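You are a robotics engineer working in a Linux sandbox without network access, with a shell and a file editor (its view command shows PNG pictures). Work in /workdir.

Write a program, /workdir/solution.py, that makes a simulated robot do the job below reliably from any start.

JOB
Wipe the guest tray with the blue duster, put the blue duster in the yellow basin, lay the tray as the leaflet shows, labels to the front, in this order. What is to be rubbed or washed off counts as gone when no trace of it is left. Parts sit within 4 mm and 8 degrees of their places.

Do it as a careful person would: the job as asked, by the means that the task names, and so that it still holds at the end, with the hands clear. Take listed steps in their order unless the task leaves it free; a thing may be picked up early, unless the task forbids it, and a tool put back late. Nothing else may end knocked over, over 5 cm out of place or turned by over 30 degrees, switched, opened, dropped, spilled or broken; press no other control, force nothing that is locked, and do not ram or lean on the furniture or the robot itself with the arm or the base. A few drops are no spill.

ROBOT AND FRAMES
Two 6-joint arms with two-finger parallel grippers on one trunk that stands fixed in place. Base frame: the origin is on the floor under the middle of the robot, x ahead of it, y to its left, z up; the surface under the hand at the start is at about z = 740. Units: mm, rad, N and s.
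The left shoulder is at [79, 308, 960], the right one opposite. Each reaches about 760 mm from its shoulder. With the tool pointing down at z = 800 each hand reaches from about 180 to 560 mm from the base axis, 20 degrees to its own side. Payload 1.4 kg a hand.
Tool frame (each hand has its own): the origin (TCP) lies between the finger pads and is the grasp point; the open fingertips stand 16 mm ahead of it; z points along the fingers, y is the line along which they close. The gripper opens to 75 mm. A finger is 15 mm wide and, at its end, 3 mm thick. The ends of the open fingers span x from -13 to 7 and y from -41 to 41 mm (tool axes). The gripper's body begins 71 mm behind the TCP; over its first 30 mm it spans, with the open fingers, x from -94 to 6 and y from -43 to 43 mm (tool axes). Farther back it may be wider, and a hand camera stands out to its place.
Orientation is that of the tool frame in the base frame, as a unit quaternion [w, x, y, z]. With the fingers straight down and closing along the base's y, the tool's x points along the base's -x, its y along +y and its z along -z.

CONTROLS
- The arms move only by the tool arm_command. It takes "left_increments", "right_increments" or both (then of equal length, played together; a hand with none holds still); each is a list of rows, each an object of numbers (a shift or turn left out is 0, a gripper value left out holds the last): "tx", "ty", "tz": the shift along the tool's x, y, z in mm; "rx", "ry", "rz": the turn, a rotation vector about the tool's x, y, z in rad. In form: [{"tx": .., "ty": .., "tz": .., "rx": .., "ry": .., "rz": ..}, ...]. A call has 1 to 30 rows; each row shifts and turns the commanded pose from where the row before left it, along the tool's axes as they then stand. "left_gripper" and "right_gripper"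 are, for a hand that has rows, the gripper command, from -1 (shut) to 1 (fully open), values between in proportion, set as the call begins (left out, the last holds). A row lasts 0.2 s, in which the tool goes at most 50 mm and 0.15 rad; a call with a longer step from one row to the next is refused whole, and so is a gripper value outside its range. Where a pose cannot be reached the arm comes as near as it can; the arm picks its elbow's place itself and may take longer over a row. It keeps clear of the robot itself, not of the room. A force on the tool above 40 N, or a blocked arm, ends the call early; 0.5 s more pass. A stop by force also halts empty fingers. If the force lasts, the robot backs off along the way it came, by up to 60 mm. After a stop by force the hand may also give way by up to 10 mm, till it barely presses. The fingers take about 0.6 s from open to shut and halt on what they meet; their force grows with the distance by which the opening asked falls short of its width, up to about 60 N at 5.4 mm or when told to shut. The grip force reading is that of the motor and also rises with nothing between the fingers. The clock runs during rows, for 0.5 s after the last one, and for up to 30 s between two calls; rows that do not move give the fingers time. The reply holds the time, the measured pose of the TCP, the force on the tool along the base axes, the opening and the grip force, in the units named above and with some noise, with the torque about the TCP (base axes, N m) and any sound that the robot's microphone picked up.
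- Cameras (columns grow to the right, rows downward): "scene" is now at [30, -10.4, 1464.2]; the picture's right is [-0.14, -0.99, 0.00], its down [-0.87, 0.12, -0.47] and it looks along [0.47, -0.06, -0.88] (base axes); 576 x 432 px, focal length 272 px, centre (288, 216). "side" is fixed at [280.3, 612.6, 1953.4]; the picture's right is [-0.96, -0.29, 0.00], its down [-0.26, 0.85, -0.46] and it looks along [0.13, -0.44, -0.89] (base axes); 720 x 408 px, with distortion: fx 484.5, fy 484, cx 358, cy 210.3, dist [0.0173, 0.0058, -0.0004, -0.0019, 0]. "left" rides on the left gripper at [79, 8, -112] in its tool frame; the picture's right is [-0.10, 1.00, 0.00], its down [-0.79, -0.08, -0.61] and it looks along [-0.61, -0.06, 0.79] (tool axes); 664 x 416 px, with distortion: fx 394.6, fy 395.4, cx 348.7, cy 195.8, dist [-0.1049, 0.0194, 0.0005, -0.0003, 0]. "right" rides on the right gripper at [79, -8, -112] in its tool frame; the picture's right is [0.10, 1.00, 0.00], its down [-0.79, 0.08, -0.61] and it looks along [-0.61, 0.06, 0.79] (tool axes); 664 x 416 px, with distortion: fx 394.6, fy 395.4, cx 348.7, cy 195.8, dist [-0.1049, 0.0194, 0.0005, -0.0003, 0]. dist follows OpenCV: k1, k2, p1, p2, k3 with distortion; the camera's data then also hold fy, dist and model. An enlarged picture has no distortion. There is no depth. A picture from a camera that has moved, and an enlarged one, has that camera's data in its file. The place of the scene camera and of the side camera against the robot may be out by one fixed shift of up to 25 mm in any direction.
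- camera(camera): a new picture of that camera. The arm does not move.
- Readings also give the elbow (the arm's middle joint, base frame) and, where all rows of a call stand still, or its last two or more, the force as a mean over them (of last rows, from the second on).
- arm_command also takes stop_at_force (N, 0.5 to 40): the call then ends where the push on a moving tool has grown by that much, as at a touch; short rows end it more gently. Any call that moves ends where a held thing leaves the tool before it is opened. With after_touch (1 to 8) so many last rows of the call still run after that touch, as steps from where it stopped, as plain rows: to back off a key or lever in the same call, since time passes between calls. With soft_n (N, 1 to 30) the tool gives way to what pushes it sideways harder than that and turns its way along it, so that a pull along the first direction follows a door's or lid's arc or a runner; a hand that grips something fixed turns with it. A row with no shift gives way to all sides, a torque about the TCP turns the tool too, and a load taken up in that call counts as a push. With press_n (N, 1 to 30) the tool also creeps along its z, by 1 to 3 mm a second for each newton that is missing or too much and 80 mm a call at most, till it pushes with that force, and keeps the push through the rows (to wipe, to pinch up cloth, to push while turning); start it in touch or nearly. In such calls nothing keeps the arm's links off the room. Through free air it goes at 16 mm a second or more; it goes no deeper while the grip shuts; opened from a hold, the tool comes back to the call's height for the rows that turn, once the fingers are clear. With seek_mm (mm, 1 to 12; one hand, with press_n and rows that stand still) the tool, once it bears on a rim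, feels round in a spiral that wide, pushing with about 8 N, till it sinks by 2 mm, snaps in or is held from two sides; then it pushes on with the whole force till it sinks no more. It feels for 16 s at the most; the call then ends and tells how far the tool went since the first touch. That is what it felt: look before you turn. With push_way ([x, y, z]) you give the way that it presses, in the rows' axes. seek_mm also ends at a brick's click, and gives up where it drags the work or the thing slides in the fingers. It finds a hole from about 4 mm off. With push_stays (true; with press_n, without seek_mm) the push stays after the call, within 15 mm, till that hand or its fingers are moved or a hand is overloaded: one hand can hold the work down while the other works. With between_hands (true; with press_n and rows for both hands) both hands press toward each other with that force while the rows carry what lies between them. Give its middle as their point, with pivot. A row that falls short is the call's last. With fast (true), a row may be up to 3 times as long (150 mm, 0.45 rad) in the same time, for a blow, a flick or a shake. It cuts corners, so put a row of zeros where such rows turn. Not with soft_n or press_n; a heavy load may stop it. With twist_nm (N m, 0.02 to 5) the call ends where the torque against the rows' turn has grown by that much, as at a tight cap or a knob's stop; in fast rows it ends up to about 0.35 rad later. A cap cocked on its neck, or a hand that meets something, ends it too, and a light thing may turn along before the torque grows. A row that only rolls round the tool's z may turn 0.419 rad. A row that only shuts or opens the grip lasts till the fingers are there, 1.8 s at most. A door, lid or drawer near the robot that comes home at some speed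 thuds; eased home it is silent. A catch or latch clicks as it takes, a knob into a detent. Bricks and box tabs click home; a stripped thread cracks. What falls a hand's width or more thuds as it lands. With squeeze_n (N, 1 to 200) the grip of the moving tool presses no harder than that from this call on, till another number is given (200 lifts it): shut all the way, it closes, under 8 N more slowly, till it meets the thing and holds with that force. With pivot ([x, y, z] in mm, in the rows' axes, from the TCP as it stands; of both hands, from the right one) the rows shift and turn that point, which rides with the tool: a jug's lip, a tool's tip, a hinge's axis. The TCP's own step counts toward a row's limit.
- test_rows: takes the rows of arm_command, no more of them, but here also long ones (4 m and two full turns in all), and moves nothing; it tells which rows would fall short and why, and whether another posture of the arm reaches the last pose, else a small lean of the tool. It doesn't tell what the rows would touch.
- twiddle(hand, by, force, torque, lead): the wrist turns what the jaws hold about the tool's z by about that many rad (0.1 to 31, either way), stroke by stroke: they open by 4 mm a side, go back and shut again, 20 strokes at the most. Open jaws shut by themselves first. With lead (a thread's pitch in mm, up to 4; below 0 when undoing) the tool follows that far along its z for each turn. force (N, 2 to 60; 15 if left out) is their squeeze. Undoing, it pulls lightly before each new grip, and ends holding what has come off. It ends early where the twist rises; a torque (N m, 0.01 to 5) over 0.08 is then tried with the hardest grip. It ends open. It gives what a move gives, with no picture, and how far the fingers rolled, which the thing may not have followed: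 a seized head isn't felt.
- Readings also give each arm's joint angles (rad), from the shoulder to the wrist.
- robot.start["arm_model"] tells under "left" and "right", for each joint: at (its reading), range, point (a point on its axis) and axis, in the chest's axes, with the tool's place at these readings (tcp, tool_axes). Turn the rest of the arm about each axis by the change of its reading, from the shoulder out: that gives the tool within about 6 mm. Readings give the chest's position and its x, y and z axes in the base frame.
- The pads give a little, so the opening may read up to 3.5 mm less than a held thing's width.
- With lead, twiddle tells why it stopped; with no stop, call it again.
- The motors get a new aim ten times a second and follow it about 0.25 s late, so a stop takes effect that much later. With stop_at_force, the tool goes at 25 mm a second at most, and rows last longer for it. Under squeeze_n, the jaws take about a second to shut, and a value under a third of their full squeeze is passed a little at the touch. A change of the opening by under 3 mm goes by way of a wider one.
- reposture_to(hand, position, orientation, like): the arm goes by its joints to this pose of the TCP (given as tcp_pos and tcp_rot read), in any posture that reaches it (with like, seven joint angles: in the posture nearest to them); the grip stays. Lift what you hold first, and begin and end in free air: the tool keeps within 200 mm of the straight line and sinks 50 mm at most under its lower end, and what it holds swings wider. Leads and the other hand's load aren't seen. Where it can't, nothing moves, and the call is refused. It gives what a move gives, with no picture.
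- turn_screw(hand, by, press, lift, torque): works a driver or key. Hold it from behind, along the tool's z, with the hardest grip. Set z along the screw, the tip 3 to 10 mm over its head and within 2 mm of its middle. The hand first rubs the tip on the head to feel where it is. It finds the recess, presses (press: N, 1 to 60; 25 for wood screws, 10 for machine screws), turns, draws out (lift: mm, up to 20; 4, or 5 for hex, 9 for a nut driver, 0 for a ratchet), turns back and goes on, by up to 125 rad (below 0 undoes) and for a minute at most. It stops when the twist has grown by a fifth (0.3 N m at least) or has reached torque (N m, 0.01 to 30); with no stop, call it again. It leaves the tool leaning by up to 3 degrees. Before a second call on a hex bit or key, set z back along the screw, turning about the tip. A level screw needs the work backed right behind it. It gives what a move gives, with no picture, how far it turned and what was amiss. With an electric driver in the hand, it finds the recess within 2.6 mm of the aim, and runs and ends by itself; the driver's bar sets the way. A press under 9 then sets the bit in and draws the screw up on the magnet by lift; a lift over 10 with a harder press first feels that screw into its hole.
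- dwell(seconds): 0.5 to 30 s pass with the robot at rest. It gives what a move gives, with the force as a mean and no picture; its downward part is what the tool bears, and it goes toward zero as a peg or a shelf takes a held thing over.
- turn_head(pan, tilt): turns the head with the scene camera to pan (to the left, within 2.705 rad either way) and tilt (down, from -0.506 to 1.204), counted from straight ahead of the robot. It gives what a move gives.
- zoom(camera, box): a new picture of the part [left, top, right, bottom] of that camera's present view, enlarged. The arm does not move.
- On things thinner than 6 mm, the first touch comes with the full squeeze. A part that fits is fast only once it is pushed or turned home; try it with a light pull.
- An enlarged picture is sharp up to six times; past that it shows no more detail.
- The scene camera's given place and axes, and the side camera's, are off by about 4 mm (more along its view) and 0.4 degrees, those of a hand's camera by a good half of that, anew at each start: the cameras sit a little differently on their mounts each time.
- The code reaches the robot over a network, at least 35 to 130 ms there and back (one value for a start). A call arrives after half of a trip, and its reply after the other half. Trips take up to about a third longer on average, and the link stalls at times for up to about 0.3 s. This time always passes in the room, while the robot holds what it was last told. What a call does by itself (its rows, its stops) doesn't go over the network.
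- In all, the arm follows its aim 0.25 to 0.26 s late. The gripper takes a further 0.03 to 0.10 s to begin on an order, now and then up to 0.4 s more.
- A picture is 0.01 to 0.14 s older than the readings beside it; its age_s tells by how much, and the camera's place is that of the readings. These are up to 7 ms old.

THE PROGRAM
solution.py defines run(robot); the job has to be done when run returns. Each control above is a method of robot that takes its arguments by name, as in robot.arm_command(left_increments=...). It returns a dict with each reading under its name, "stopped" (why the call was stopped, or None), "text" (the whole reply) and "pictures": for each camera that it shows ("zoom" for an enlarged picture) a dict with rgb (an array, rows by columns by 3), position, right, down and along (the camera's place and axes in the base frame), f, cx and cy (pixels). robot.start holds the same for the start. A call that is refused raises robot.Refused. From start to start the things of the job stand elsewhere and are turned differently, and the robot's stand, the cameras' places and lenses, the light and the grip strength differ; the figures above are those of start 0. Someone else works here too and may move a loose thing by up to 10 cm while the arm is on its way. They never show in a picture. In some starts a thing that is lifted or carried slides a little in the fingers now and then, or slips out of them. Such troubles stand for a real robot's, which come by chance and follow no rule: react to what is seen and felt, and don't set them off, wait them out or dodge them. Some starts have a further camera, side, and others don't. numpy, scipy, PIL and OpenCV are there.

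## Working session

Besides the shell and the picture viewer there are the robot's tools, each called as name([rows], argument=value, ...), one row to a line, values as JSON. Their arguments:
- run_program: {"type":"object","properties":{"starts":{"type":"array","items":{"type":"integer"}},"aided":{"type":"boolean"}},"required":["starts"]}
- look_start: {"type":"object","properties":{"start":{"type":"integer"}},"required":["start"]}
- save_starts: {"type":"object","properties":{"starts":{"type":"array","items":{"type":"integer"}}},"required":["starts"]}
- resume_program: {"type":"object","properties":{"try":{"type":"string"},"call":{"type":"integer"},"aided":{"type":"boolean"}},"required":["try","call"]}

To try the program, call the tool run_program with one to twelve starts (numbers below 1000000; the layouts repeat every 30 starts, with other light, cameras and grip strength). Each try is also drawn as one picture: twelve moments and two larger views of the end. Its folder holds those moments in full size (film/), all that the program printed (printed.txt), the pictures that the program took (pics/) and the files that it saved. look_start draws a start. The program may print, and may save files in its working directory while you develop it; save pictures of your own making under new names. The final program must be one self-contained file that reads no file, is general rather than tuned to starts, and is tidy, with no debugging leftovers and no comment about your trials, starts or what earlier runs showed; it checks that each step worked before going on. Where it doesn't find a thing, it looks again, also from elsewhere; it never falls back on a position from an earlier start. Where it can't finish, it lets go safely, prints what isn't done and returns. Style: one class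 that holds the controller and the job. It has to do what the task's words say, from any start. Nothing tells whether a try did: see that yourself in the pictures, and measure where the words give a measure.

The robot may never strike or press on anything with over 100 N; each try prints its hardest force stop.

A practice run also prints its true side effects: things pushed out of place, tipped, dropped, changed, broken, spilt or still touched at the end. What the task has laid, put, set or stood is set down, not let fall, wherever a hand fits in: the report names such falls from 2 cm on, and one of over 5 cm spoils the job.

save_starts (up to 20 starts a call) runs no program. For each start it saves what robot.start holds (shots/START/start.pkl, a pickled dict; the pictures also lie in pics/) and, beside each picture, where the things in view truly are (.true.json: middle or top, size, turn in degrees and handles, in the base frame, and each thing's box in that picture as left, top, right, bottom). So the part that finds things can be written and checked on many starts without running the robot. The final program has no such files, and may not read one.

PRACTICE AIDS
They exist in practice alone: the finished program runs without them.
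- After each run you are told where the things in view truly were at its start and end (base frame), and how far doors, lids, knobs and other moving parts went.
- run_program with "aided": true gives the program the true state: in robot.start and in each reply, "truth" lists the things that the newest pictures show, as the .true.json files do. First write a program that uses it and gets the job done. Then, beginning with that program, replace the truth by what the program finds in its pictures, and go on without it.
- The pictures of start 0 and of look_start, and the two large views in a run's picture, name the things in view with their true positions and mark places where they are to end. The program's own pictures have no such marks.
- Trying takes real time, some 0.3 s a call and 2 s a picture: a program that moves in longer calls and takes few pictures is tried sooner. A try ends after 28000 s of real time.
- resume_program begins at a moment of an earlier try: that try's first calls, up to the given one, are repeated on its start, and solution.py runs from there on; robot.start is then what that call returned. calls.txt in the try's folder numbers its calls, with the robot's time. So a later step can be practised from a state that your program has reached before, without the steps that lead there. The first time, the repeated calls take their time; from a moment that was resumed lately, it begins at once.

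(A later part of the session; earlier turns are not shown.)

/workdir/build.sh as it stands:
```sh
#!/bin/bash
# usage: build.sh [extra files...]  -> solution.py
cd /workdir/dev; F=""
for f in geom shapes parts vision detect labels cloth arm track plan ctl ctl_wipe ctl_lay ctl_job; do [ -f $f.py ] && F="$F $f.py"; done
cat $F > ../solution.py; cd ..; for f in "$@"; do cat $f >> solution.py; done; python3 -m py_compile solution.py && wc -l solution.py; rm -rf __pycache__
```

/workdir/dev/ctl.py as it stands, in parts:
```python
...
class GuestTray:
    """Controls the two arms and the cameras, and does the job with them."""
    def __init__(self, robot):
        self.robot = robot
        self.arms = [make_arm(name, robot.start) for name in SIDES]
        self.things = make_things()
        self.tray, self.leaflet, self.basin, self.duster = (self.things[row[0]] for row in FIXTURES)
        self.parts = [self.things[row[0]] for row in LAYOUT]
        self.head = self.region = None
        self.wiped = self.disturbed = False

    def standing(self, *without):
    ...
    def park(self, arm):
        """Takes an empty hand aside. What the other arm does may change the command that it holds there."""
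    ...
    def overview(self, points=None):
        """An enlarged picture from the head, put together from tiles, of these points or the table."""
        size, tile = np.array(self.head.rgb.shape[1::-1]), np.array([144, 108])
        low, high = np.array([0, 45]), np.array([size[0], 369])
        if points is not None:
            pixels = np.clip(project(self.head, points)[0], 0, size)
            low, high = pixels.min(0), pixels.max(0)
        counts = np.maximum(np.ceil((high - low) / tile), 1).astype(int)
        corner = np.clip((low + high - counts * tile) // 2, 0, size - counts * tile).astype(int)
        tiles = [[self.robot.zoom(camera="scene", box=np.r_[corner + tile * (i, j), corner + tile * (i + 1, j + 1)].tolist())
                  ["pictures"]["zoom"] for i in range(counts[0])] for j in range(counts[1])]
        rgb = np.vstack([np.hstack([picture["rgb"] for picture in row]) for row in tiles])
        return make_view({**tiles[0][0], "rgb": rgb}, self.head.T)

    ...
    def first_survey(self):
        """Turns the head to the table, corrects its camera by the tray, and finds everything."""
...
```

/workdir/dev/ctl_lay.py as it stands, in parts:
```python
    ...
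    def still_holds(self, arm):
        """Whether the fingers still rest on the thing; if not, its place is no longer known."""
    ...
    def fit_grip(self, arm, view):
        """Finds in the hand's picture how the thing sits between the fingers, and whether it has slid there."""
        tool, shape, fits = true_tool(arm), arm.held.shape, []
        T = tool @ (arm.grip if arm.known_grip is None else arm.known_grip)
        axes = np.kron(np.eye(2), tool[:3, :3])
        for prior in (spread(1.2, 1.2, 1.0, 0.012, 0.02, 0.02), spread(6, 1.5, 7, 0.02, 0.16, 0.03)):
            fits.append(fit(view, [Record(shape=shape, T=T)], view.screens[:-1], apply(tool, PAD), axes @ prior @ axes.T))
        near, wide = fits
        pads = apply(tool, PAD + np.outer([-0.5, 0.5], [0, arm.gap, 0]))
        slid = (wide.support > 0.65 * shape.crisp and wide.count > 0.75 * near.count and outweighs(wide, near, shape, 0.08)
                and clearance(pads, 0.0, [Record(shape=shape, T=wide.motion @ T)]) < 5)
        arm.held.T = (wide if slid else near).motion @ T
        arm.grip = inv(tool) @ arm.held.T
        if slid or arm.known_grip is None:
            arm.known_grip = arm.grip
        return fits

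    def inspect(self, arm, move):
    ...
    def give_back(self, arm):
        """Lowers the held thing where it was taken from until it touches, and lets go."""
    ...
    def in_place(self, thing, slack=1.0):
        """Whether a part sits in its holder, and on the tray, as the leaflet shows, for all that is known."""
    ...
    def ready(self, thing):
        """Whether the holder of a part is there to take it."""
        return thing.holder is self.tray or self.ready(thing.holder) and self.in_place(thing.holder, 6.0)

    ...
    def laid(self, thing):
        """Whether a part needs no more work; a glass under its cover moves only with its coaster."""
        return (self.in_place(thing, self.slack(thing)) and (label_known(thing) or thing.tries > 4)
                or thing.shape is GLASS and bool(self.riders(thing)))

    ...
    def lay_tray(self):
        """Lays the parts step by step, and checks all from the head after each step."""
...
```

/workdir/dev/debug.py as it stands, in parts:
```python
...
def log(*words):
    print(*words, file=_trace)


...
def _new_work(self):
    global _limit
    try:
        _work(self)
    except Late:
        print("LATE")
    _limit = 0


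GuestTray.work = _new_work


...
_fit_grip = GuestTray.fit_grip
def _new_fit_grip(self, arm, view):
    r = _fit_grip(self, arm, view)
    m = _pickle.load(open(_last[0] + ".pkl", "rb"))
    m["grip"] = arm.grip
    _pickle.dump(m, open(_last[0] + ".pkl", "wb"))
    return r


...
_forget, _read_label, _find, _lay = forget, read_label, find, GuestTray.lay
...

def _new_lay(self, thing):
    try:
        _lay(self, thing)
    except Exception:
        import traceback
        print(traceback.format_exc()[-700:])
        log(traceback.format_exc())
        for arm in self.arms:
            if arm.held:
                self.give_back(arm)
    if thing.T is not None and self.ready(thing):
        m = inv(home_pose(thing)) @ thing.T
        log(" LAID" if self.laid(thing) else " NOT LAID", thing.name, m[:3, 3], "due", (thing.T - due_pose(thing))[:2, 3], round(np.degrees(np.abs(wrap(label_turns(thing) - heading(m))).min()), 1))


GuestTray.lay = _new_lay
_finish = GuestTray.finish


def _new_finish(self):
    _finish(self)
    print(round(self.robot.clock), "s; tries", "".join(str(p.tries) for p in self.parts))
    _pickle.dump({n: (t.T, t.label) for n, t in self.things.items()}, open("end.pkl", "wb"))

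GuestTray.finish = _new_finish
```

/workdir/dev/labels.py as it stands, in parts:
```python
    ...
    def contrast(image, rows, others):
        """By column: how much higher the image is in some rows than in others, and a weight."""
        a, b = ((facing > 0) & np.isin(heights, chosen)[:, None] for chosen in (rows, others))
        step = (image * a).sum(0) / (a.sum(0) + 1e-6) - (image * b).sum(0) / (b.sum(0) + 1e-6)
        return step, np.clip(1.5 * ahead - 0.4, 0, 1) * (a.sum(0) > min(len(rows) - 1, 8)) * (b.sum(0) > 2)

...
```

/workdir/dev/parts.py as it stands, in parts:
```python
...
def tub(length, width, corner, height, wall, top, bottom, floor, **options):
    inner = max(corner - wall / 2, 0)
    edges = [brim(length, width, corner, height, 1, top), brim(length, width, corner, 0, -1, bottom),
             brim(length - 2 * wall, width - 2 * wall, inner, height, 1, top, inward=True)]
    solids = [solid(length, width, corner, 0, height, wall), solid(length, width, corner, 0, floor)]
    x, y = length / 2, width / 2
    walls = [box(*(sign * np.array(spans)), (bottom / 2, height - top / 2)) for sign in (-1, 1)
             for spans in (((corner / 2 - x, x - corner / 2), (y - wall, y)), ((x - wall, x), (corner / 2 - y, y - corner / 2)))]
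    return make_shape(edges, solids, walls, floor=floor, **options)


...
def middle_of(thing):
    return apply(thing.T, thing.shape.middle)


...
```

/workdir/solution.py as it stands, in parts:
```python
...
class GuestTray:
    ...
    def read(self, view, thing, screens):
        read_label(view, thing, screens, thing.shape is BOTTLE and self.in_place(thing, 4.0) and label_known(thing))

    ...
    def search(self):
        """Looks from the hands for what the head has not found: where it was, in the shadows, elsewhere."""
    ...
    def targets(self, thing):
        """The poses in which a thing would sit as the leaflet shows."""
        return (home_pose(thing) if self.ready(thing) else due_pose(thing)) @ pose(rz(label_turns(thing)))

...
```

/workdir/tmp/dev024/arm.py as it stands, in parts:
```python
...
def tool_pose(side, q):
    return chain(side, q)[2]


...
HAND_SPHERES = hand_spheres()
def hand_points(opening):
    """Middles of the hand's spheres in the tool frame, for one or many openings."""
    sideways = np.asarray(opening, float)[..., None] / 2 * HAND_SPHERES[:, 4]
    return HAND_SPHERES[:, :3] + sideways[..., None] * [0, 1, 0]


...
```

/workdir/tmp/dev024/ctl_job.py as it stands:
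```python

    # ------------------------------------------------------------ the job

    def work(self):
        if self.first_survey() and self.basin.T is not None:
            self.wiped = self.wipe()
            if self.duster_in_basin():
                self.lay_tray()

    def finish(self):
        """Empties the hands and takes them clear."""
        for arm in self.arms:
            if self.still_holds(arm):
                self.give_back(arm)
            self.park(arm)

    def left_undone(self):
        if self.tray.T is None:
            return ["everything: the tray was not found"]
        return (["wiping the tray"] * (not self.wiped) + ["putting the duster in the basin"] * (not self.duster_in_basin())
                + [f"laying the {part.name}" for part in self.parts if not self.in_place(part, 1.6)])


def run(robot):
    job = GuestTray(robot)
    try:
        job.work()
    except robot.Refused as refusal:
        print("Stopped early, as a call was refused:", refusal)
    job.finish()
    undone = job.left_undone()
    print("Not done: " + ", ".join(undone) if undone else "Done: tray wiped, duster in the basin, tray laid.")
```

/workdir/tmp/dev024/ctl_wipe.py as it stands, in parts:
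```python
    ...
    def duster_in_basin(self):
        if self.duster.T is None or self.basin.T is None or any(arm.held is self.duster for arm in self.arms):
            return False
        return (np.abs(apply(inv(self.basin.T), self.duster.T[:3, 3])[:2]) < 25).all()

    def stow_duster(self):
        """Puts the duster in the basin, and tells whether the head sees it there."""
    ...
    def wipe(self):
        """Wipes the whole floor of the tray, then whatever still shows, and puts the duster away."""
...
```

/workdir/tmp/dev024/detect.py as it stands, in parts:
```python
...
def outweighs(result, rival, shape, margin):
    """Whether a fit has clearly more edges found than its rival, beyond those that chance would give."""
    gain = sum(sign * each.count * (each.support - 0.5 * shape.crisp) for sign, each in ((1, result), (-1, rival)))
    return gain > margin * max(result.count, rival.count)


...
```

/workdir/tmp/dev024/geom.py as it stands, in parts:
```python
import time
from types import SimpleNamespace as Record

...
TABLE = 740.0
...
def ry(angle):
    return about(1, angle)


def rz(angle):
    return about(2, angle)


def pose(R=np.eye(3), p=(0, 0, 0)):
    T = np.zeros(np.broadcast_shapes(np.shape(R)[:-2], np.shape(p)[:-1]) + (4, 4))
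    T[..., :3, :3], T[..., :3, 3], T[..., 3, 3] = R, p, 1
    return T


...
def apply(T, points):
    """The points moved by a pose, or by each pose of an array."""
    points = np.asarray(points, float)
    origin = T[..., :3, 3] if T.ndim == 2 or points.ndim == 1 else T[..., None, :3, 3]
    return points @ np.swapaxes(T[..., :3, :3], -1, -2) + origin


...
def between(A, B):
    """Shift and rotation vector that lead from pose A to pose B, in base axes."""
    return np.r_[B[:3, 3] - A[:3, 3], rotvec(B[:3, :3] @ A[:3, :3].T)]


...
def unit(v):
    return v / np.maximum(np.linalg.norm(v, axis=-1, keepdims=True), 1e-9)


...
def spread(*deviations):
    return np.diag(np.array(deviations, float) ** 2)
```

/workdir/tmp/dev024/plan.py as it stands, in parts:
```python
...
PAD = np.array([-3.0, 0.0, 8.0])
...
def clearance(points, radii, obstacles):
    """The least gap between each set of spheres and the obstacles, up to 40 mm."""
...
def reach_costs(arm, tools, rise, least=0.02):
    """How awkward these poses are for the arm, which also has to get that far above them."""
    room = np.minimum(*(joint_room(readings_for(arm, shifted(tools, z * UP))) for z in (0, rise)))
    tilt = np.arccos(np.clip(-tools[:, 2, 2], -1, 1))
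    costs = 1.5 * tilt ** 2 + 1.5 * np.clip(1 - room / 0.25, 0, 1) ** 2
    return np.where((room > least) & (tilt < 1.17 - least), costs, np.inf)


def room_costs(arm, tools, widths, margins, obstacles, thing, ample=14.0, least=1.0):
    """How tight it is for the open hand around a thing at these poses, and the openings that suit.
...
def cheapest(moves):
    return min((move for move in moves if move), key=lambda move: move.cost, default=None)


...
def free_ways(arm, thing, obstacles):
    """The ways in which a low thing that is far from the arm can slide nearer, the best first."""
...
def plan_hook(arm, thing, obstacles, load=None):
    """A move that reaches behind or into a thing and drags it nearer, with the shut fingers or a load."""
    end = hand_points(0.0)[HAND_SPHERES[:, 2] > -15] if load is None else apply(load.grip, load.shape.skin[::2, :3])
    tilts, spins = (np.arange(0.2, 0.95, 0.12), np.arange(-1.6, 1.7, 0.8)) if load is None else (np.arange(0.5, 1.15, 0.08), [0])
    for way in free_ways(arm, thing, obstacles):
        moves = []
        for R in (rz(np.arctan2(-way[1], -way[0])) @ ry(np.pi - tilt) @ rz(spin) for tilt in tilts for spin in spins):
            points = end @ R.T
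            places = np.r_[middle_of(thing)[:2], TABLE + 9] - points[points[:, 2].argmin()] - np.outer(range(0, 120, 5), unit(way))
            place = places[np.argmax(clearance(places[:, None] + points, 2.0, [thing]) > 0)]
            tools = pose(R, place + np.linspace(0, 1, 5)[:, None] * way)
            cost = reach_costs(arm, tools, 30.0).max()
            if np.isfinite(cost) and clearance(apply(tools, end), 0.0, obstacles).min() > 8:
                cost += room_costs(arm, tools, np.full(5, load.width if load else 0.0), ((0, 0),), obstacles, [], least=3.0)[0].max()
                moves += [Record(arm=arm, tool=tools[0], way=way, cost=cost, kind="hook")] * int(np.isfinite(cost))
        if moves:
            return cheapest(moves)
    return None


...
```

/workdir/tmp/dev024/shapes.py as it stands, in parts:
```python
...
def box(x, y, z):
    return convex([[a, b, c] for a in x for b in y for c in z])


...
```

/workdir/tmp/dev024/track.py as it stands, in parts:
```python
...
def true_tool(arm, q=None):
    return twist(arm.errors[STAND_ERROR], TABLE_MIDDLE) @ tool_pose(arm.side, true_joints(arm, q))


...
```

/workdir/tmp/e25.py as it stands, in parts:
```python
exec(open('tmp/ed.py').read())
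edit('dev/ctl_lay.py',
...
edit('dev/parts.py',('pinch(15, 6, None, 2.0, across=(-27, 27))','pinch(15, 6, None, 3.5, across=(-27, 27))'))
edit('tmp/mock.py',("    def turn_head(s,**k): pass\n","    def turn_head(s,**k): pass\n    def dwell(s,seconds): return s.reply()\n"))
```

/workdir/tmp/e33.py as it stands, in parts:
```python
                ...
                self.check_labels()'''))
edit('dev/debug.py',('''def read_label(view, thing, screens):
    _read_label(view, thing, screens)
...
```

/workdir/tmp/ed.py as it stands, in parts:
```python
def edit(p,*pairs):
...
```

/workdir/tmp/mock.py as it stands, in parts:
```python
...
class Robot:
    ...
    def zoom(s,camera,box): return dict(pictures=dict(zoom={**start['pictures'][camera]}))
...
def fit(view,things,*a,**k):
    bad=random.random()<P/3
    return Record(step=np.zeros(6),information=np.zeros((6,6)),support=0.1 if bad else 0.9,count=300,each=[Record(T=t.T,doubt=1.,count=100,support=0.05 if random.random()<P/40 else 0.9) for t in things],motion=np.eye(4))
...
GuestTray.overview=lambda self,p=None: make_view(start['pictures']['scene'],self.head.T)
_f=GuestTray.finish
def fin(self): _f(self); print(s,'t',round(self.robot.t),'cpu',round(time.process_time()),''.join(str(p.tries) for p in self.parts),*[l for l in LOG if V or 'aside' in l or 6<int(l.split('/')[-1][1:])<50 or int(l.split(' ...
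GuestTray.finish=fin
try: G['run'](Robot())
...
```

```bash
cd /workdir && ./build.sh && grep -n "time\." solution.py | head; awk 'length>120 {print FILENAME":"FNR": "$0}' dev/{geom,shapes,parts,vision,detect,labels,cloth,arm,track,plan,ctl,ctl_wipe,ctl_lay,ctl_job}.py; python3 - <<'EOF'
import ast,re
src=open('/workdir/solution.py').read()
t=ast.parse(src)
names=[n.name for n in ast.walk(t) if isinstance(n,ast.FunctionDef)]
for n in t.body:
    if isinstance(n,ast.Assign):
        for x in ast.walk(n.targets[0]):
            if isinstance(x,ast.Name): names.append(x.id)
kw=set(k.arg for n in ast.walk(t) if isinstance(n,ast.Call) and getattr(n.func,'id','')=='Record' for k in n.keywords if k.arg)
for n in names:
    if len(re.findall(r'\b'+n+r'\b',src))<2: print('unused',n)
for k in kw:
    if not re.search(r'\.'+k+r'\b',src): print('unused field',k)
EOF
python3 -m pyflakes solution.py 2>&1 | head
```

```text
2739 solution.py
dev/parts.py:48:              for spans in (((corner / 2 - x, x - corner / 2), (y - wall, y)), ((x - wall, x), (corner / 2 - y, y - corner / 2)))]
dev/labels.py:49:     pale, weights = contrast((logs[..., [0, 2]] - logs[..., 1:2]) @ tint / (tint @ tint), np.r_[31:56], np.r_[20:26, 61:68])
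dev/labels.py:73:         blurred = [cv2.GaussianBlur(np.float32(image * shown), (0, 0), size) / (cv2.GaussianBlur(shown, (0, 0), size) + 1e-4)
dev/plan.py:295:     tilts, spins = (np.arange(0.2, 0.95, 0.12), np.arange(-1.6, 1.7, 0.8)) if load is None else (np.arange(0.5, 1.15, 0.08), [0])
dev/plan.py:300:             places = np.r_[middle_of(thing)[:2], TABLE + 9] - points[points[:, 2].argmin()] - np.outer(range(0, 120, 5), unit(way))
dev/plan.py:305:                 cost += room_costs(arm, tools, np.full(5, load.width if load else 0.0), ((0, 0),), obstacles, [], least=3.0)[0].max()
dev/ctl.py:165:         tiles = [[self.robot.zoom(camera="scene", box=np.r_[corner + tile * (i, j), corner + tile * (i + 1, j + 1)].tolist())
dev/ctl.py:203:             if wider.count > 0.7 * own.count and wider.support > 0.75 * shape.crisp and outweighs(wider, own, shape, 0.03):
dev/ctl_lay.py:69:             fits.append(fit(view, [Record(shape=shape, T=T)], view.screens[:-1], apply(tool, PAD), axes @ prior @ axes.T))
dev/ctl_lay.py:72:         slid = (wide.support > 0.65 * shape.crisp and wide.count > 0.75 * near.count and outweighs(wide, near, shape, 0.08)
dev/ctl_job.py:20:         return (["wiping the tray"] * (not self.wiped) + ["putting the duster in the basin"] * (not self.duster_in_basin())
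unused __init__
python3.13: No module named pyflakes
```

```bash
cd /workdir && cat > tmp/e26.py <<'EOF'
exec(open('tmp/ed.py').read())
edit('dev/geom.py',('import time\n','''"""Wipes a hotel guest tray with the duster, puts that in the basin, and lays the tray as the leaflet shows.

All things are modelled by their edges and found in the pictures. The head finds them and checks each step;
the hands' cameras measure them closely, and show where the soft arms truly are. Units are mm, rad and N.
"""
'''))
edit('dev/parts.py',
('''    walls = [box(*(sign * np.array(spans)), (bottom / 2, height - top / 2)) for sign in (-1, 1)
             for spans in (((corner / 2 - x, x - corner / 2), (y - wall, y)), ((x - wall, x), (corner / 2 - y, y - corner / 2)))]
''','''    sides = np.array([[(corner / 2 - x, x - corner / 2), (y - wall, y)],
                      [(x - wall, x), (corner / 2 - y, y - corner / 2)]])
    walls = [box(*(sign * spans), (bottom / 2, height - top / 2)) for sign in (-1, 1) for spans in sides]
'''))
edit('dev/labels.py',
('''    pale, weights = contrast((logs[..., [0, 2]] - logs[..., 1:2]) @ tint / (tint @ tint), np.r_[31:56], np.r_[20:26, 61:68])
''','''    paleness = (logs[..., [0, 2]] - logs[..., 1:2]) @ tint / (tint @ tint)
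    pale, weights = contrast(paleness, np.r_[31:56], np.r_[20:26, 61:68])
'''),
('''        blurred = [cv2.GaussianBlur(np.float32(image * shown), (0, 0), size) / (cv2.GaussianBlur(shown, (0, 0), size) + 1e-4)
                   for size in (1.2, 6)]
''','''        blurred = [cv2.GaussianBlur(np.float32(image * shown), (0, 0), size)
                   / (cv2.GaussianBlur(shown, (0, 0), size) + 1e-4) for size in (1.2, 6)]
'''))
edit('dev/plan.py',
(('''    end = hand_points(0.0)[HAND_SPHERES[:, 2] > -15] if load is None''','''        if moves:
            return cheapest(moves)'''),
'''    if load is None:
        end, width = hand_points(0.0)[HAND_SPHERES[:, 2] > -15], 0.0
        tilts, spins = np.arange(0.2, 0.95, 0.12), np.arange(-1.6, 1.7, 0.8)
    else:
        end, width = apply(load.grip, load.shape.skin[::2, :3]), load.width
        tilts, spins = np.arange(0.5, 1.15, 0.08), [0]
    for way in free_ways(arm, thing, obstacles):
        moves = []
        for R in (rz(np.arctan2(-way[1], -way[0])) @ ry(np.pi - tilt) @ rz(spin) for tilt in tilts for spin in spins):
            points = end @ R.T
            over_middle = np.r_[middle_of(thing)[:2], TABLE + 9] - points[points[:, 2].argmin()]
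            places = over_middle - np.outer(range(0, 120, 5), unit(way))
            place = places[np.argmax(clearance(places[:, None] + points, 2.0, [thing]) > 0)]
            tools = pose(R, place + np.linspace(0, 1, 5)[:, None] * way)
            cost = reach_costs(arm, tools, 30.0).max()
            if np.isfinite(cost) and clearance(apply(tools, end), 0.0, obstacles).min() > 8:
                cost += room_costs(arm, tools, np.full(5, width), ((0, 0),), obstacles, [], least=3.0)[0].max()
                if np.isfinite(cost):
                    moves.append(Record(arm=arm, tool=tools[0], way=way, cost=cost, kind="hook"))
'''))
edit('dev/ctl.py',
(('''        tiles = [[self.robot.zoom(''','''        rgb = np.vstack('''),
'''        boxes = [[np.r_[corner + tile * (i, j), corner + tile * (i + 1, j + 1)].tolist() for i in range(counts[0])]
                 for j in range(counts[1])]
        tiles = [[self.robot.zoom(camera="scene", box=each)["pictures"]["zoom"] for each in row] for row in boxes]
'''),
('''            if wider.count > 0.7 * own.count and wider.support > 0.75 * shape.crisp and outweighs(wider, own, shape, 0.03):
''','''            if (wider.count > 0.7 * own.count and wider.support > 0.75 * shape.crisp
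                    and outweighs(wider, own, shape, 0.03)):
'''),
('''        self.head = self.region = None
        self.wiped = self.disturbed = False
''','''        self.head = self.region = self.wiped = None
        self.disturbed = False
'''))
edit('dev/ctl_lay.py',
(('''        tool, shape, fits = true_tool(arm), arm.held.shape, []''','''        arm.held.T = (wide if slid'''),
'''        tool, shape = true_tool(arm), arm.held.shape
        T = tool @ (arm.grip if arm.known_grip is None else arm.known_grip)
        axes = np.kron(np.eye(2), tool[:3, :3])
        near, wide = (fit(view, [Record(shape=shape, T=T)], view.screens[:-1], apply(tool, PAD), axes @ prior @ axes.T)
                      for prior in (spread(1.2, 1.2, 1.0, 0.012, 0.02, 0.02), spread(6, 1.5, 7, 0.02, 0.16, 0.03)))
        pads = apply(tool, PAD + np.outer([-0.5, 0.5], [0, arm.gap, 0]))
        slid = (wide.support > 0.65 * shape.crisp and wide.count > 0.75 * near.count
                and outweighs(wide, near, shape, 0.08)
                and clearance(pads, 0.0, [Record(shape=shape, T=wide.motion @ T)]) < 5)
'''),
('''            arm.known_grip = arm.grip
        return fits
''','''            arm.known_grip = arm.grip
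'''))
open('dev/ctl_job.py','w').write('''
    # ------------------------------------------------------------ the job

    def work(self):
        """Does those steps of the job, in their order, that have not been done yet."""
        if (self.region is not None or self.first_survey()) and self.basin.T is not None:
            if self.wiped is None:
                self.wiped = self.wipe()
            if self.duster_in_basin() or self.stow_duster():
                self.lay_tray()

    def clear_hands(self):
        """Sets down what the hands hold, and takes them aside."""
        for arm in self.arms:
            if self.still_holds(arm):
                self.give_back(arm)
        for arm in self.arms:
            self.park(arm)

    def attempt(self, step):
        """Tells whether a step ran to its end. After one that broke off, arms and table are checked anew."""
        try:
            step()
        except Exception as trouble:
            print(f"The step '{step.__name__}' broke off: {trouble!r}")
            for arm in self.arms:
                arm.command, arm.in_step = tool_pose(arm.side, arm.q + arm.sag), False
            self.disturbed = True
            return False
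        return True

    def left_undone(self):
        if self.tray.T is None:
            return ["everything, as the tray was not found"]
        steps = [("wiping the tray", self.wiped), ("putting the duster in the basin", self.duster_in_basin())]
        steps += [(f"laying the {part.name}", self.in_place(part, 1.6)) for part in self.parts]
        return [step for step, done in steps if not done]

    def run(self):
        for _ in range(4):
            ended = self.attempt(self.work)
            self.attempt(self.clear_hands)
            if ended:
                break
        undone = self.left_undone()
        print("Not done: " + ", ".join(undone) if undone else "Done: tray wiped, duster in the basin, tray laid.")


def run(robot):
    GuestTray(robot).run()
''')
edit('dev/debug.py',
('''_finish = GuestTray.finish


def _new_finish(self):
    _finish(self)
''','''_finish = GuestTray.run


def _new_finish(self):
    _finish(self)
'''),('GuestTray.finish = _new_finish','GuestTray.run = _new_finish'),
('''    r = _fit_grip(self, arm, view)
''','''    g = arm.grip
    r = _fit_grip(self, arm, view)
    log("   grip", between(g, arm.grip) * [1, 1, 1, 57, 57, 57], "KNOWN" * (arm.known_grip is arm.grip))
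'''),
('''    except Late:
        print("LATE")
''','''    except Late:
        print("LATE")
    except Exception:
        import traceback
        print(traceback.format_exc()[-700:])
        raise
'''),
(('''    try:
        _lay(self, thing)''','''    if thing.T is not None and self.ready(thing):'''),'''    _lay(self, thing)
'''))
edit('tmp/mock.py',('_f=GuestTray.finish','_f=GuestTray.run'),('GuestTray.finish=fin','GuestTray.run=fin'))
EOF
python3 tmp/e26.py && ./build.sh dev/debug.py && awk 'length>120 {print FILENAME":"FNR": "$0}' dev/{geom,shapes,parts,vision,detect,labels,cloth,arm,track,plan,ctl,ctl_wipe,ctl_lay,ctl_job}.py; cat tmp/trx.py; (for s in 2 12 17 22; do python3 tmp/mock.py $s 0; done > tmp/m1.txt 2>&1 & for s in 11 13 15 19; do python3 tmp/mock.py $s 0.1; done > tmp/m2.txt 2>&1; wait; cat tmp/m1.txt tmp/m2.txt | cut -c1-300)
```

```text
2986 solution.py
# trx.py RUN starts : only those lay() steps that were not plain successes or plain stagings
import subprocess,sys,re
for s in sys.argv[2:]:
    out=subprocess.run(['python3','/workdir/tmp/tr.py',sys.argv[1],s],capture_output=True,text=True).stdout.split('\n'); print('==',s)
    for l in out:
        t=re.sub(r'^\d+ [A-Z ]+: ','',l); t=re.sub(r'^(V )+','',t)
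        if re.fullmatch(r'T\[lay[^]]*\] P\[lay\] (E )?OK\[.*\] [\d.]+v\d+( S)* ?',t) or re.fullmatch(r'T\[aside[^]]*\] P\[aside\] NOT\[.*\] [\d.]+v\d+ ?',t): continue
        l=re.sub(r' op\d+/\d+','',l); l=re.sub(r'NOT\[[^]]*\d\d\d?[^]]*\] due \[[^]]*\d\d[^]]*\] [\d.]+','NOT ',l); l=re.sub(r'OK\[[^]]*\] due \[[^]]*\] [\d.]+','OK ',l)
        if l.strip(): print(l)
Done: tray wiped, duster in the basin, tray laid.
2 t 767 cpu 13 31111111111121121 carton rack:hook/l99 carton rack:set aside/l10 soap:set aside/l5 back cover:set aside/r10 Done: tray wiped, duster in the basin, tray laid.
12 t 1164 cpu 12 11111111111111111 Done: tray wiped, duster in the basin, tray laid.
17 t 936 cpu 32 111114121111221121 shower cap:set aside/l5 body lotion:borrow/r99 front coaster:hook/r99 front coaster:lay/r7 soap:set aside/l10 back cover:set aside/r7 Done: tray wiped, duster in the basin, tray laid.
22 t 1231 cpu 13 11111121211111111 shower cap:set aside/l5 conditioner:set aside/l5 Done: tray wiped, duster in the basin, tray laid.
11 t 1106 cpu 16 51311232113111131 soap dish:hook/l99 soap dish:set aside/l10 vanity kit:set aside/l4 dental kit:set aside/l3 shower cap:set aside/r3 back cover:set aside/r5 back cover:set aside/r5 Done: tray wiped, duster in the basin, tray laid.
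13 t 984 cpu 18 12211122211222111 soap dish:set aside/l10 dental kit:set aside/l5 body lotion:set aside/l4 back glass:set aside/r7 Done: tray wiped, duster in the basin, tray laid.
15 t 1304 cpu 22 91111534122311241 shower cap:set aside/l4 dental kit:set aside/l7 shower gel:set aside/l5 vanity kit:set aside/r6 dental kit:set aside/l3 dental kit:set aside/l3 body lotion:set aside/l4 vanity kit:set aside/r6 dental kit:set aside/l3 shower cap:set aside/r4 shower cap:set aside/r4 
19 t 972 cpu 13 22111123111211421 soap dish:lay/l7 back coaster:lay/r9 shower cap:set aside/l6 dental kit:set aside/r7 front glass:set aside/r6 back cover:set aside/r7 
```

```bash
cd /workdir && mkdir -p tmp/dev025 && cp dev/*.py tmp/dev025/
```

```text
(no output)
```

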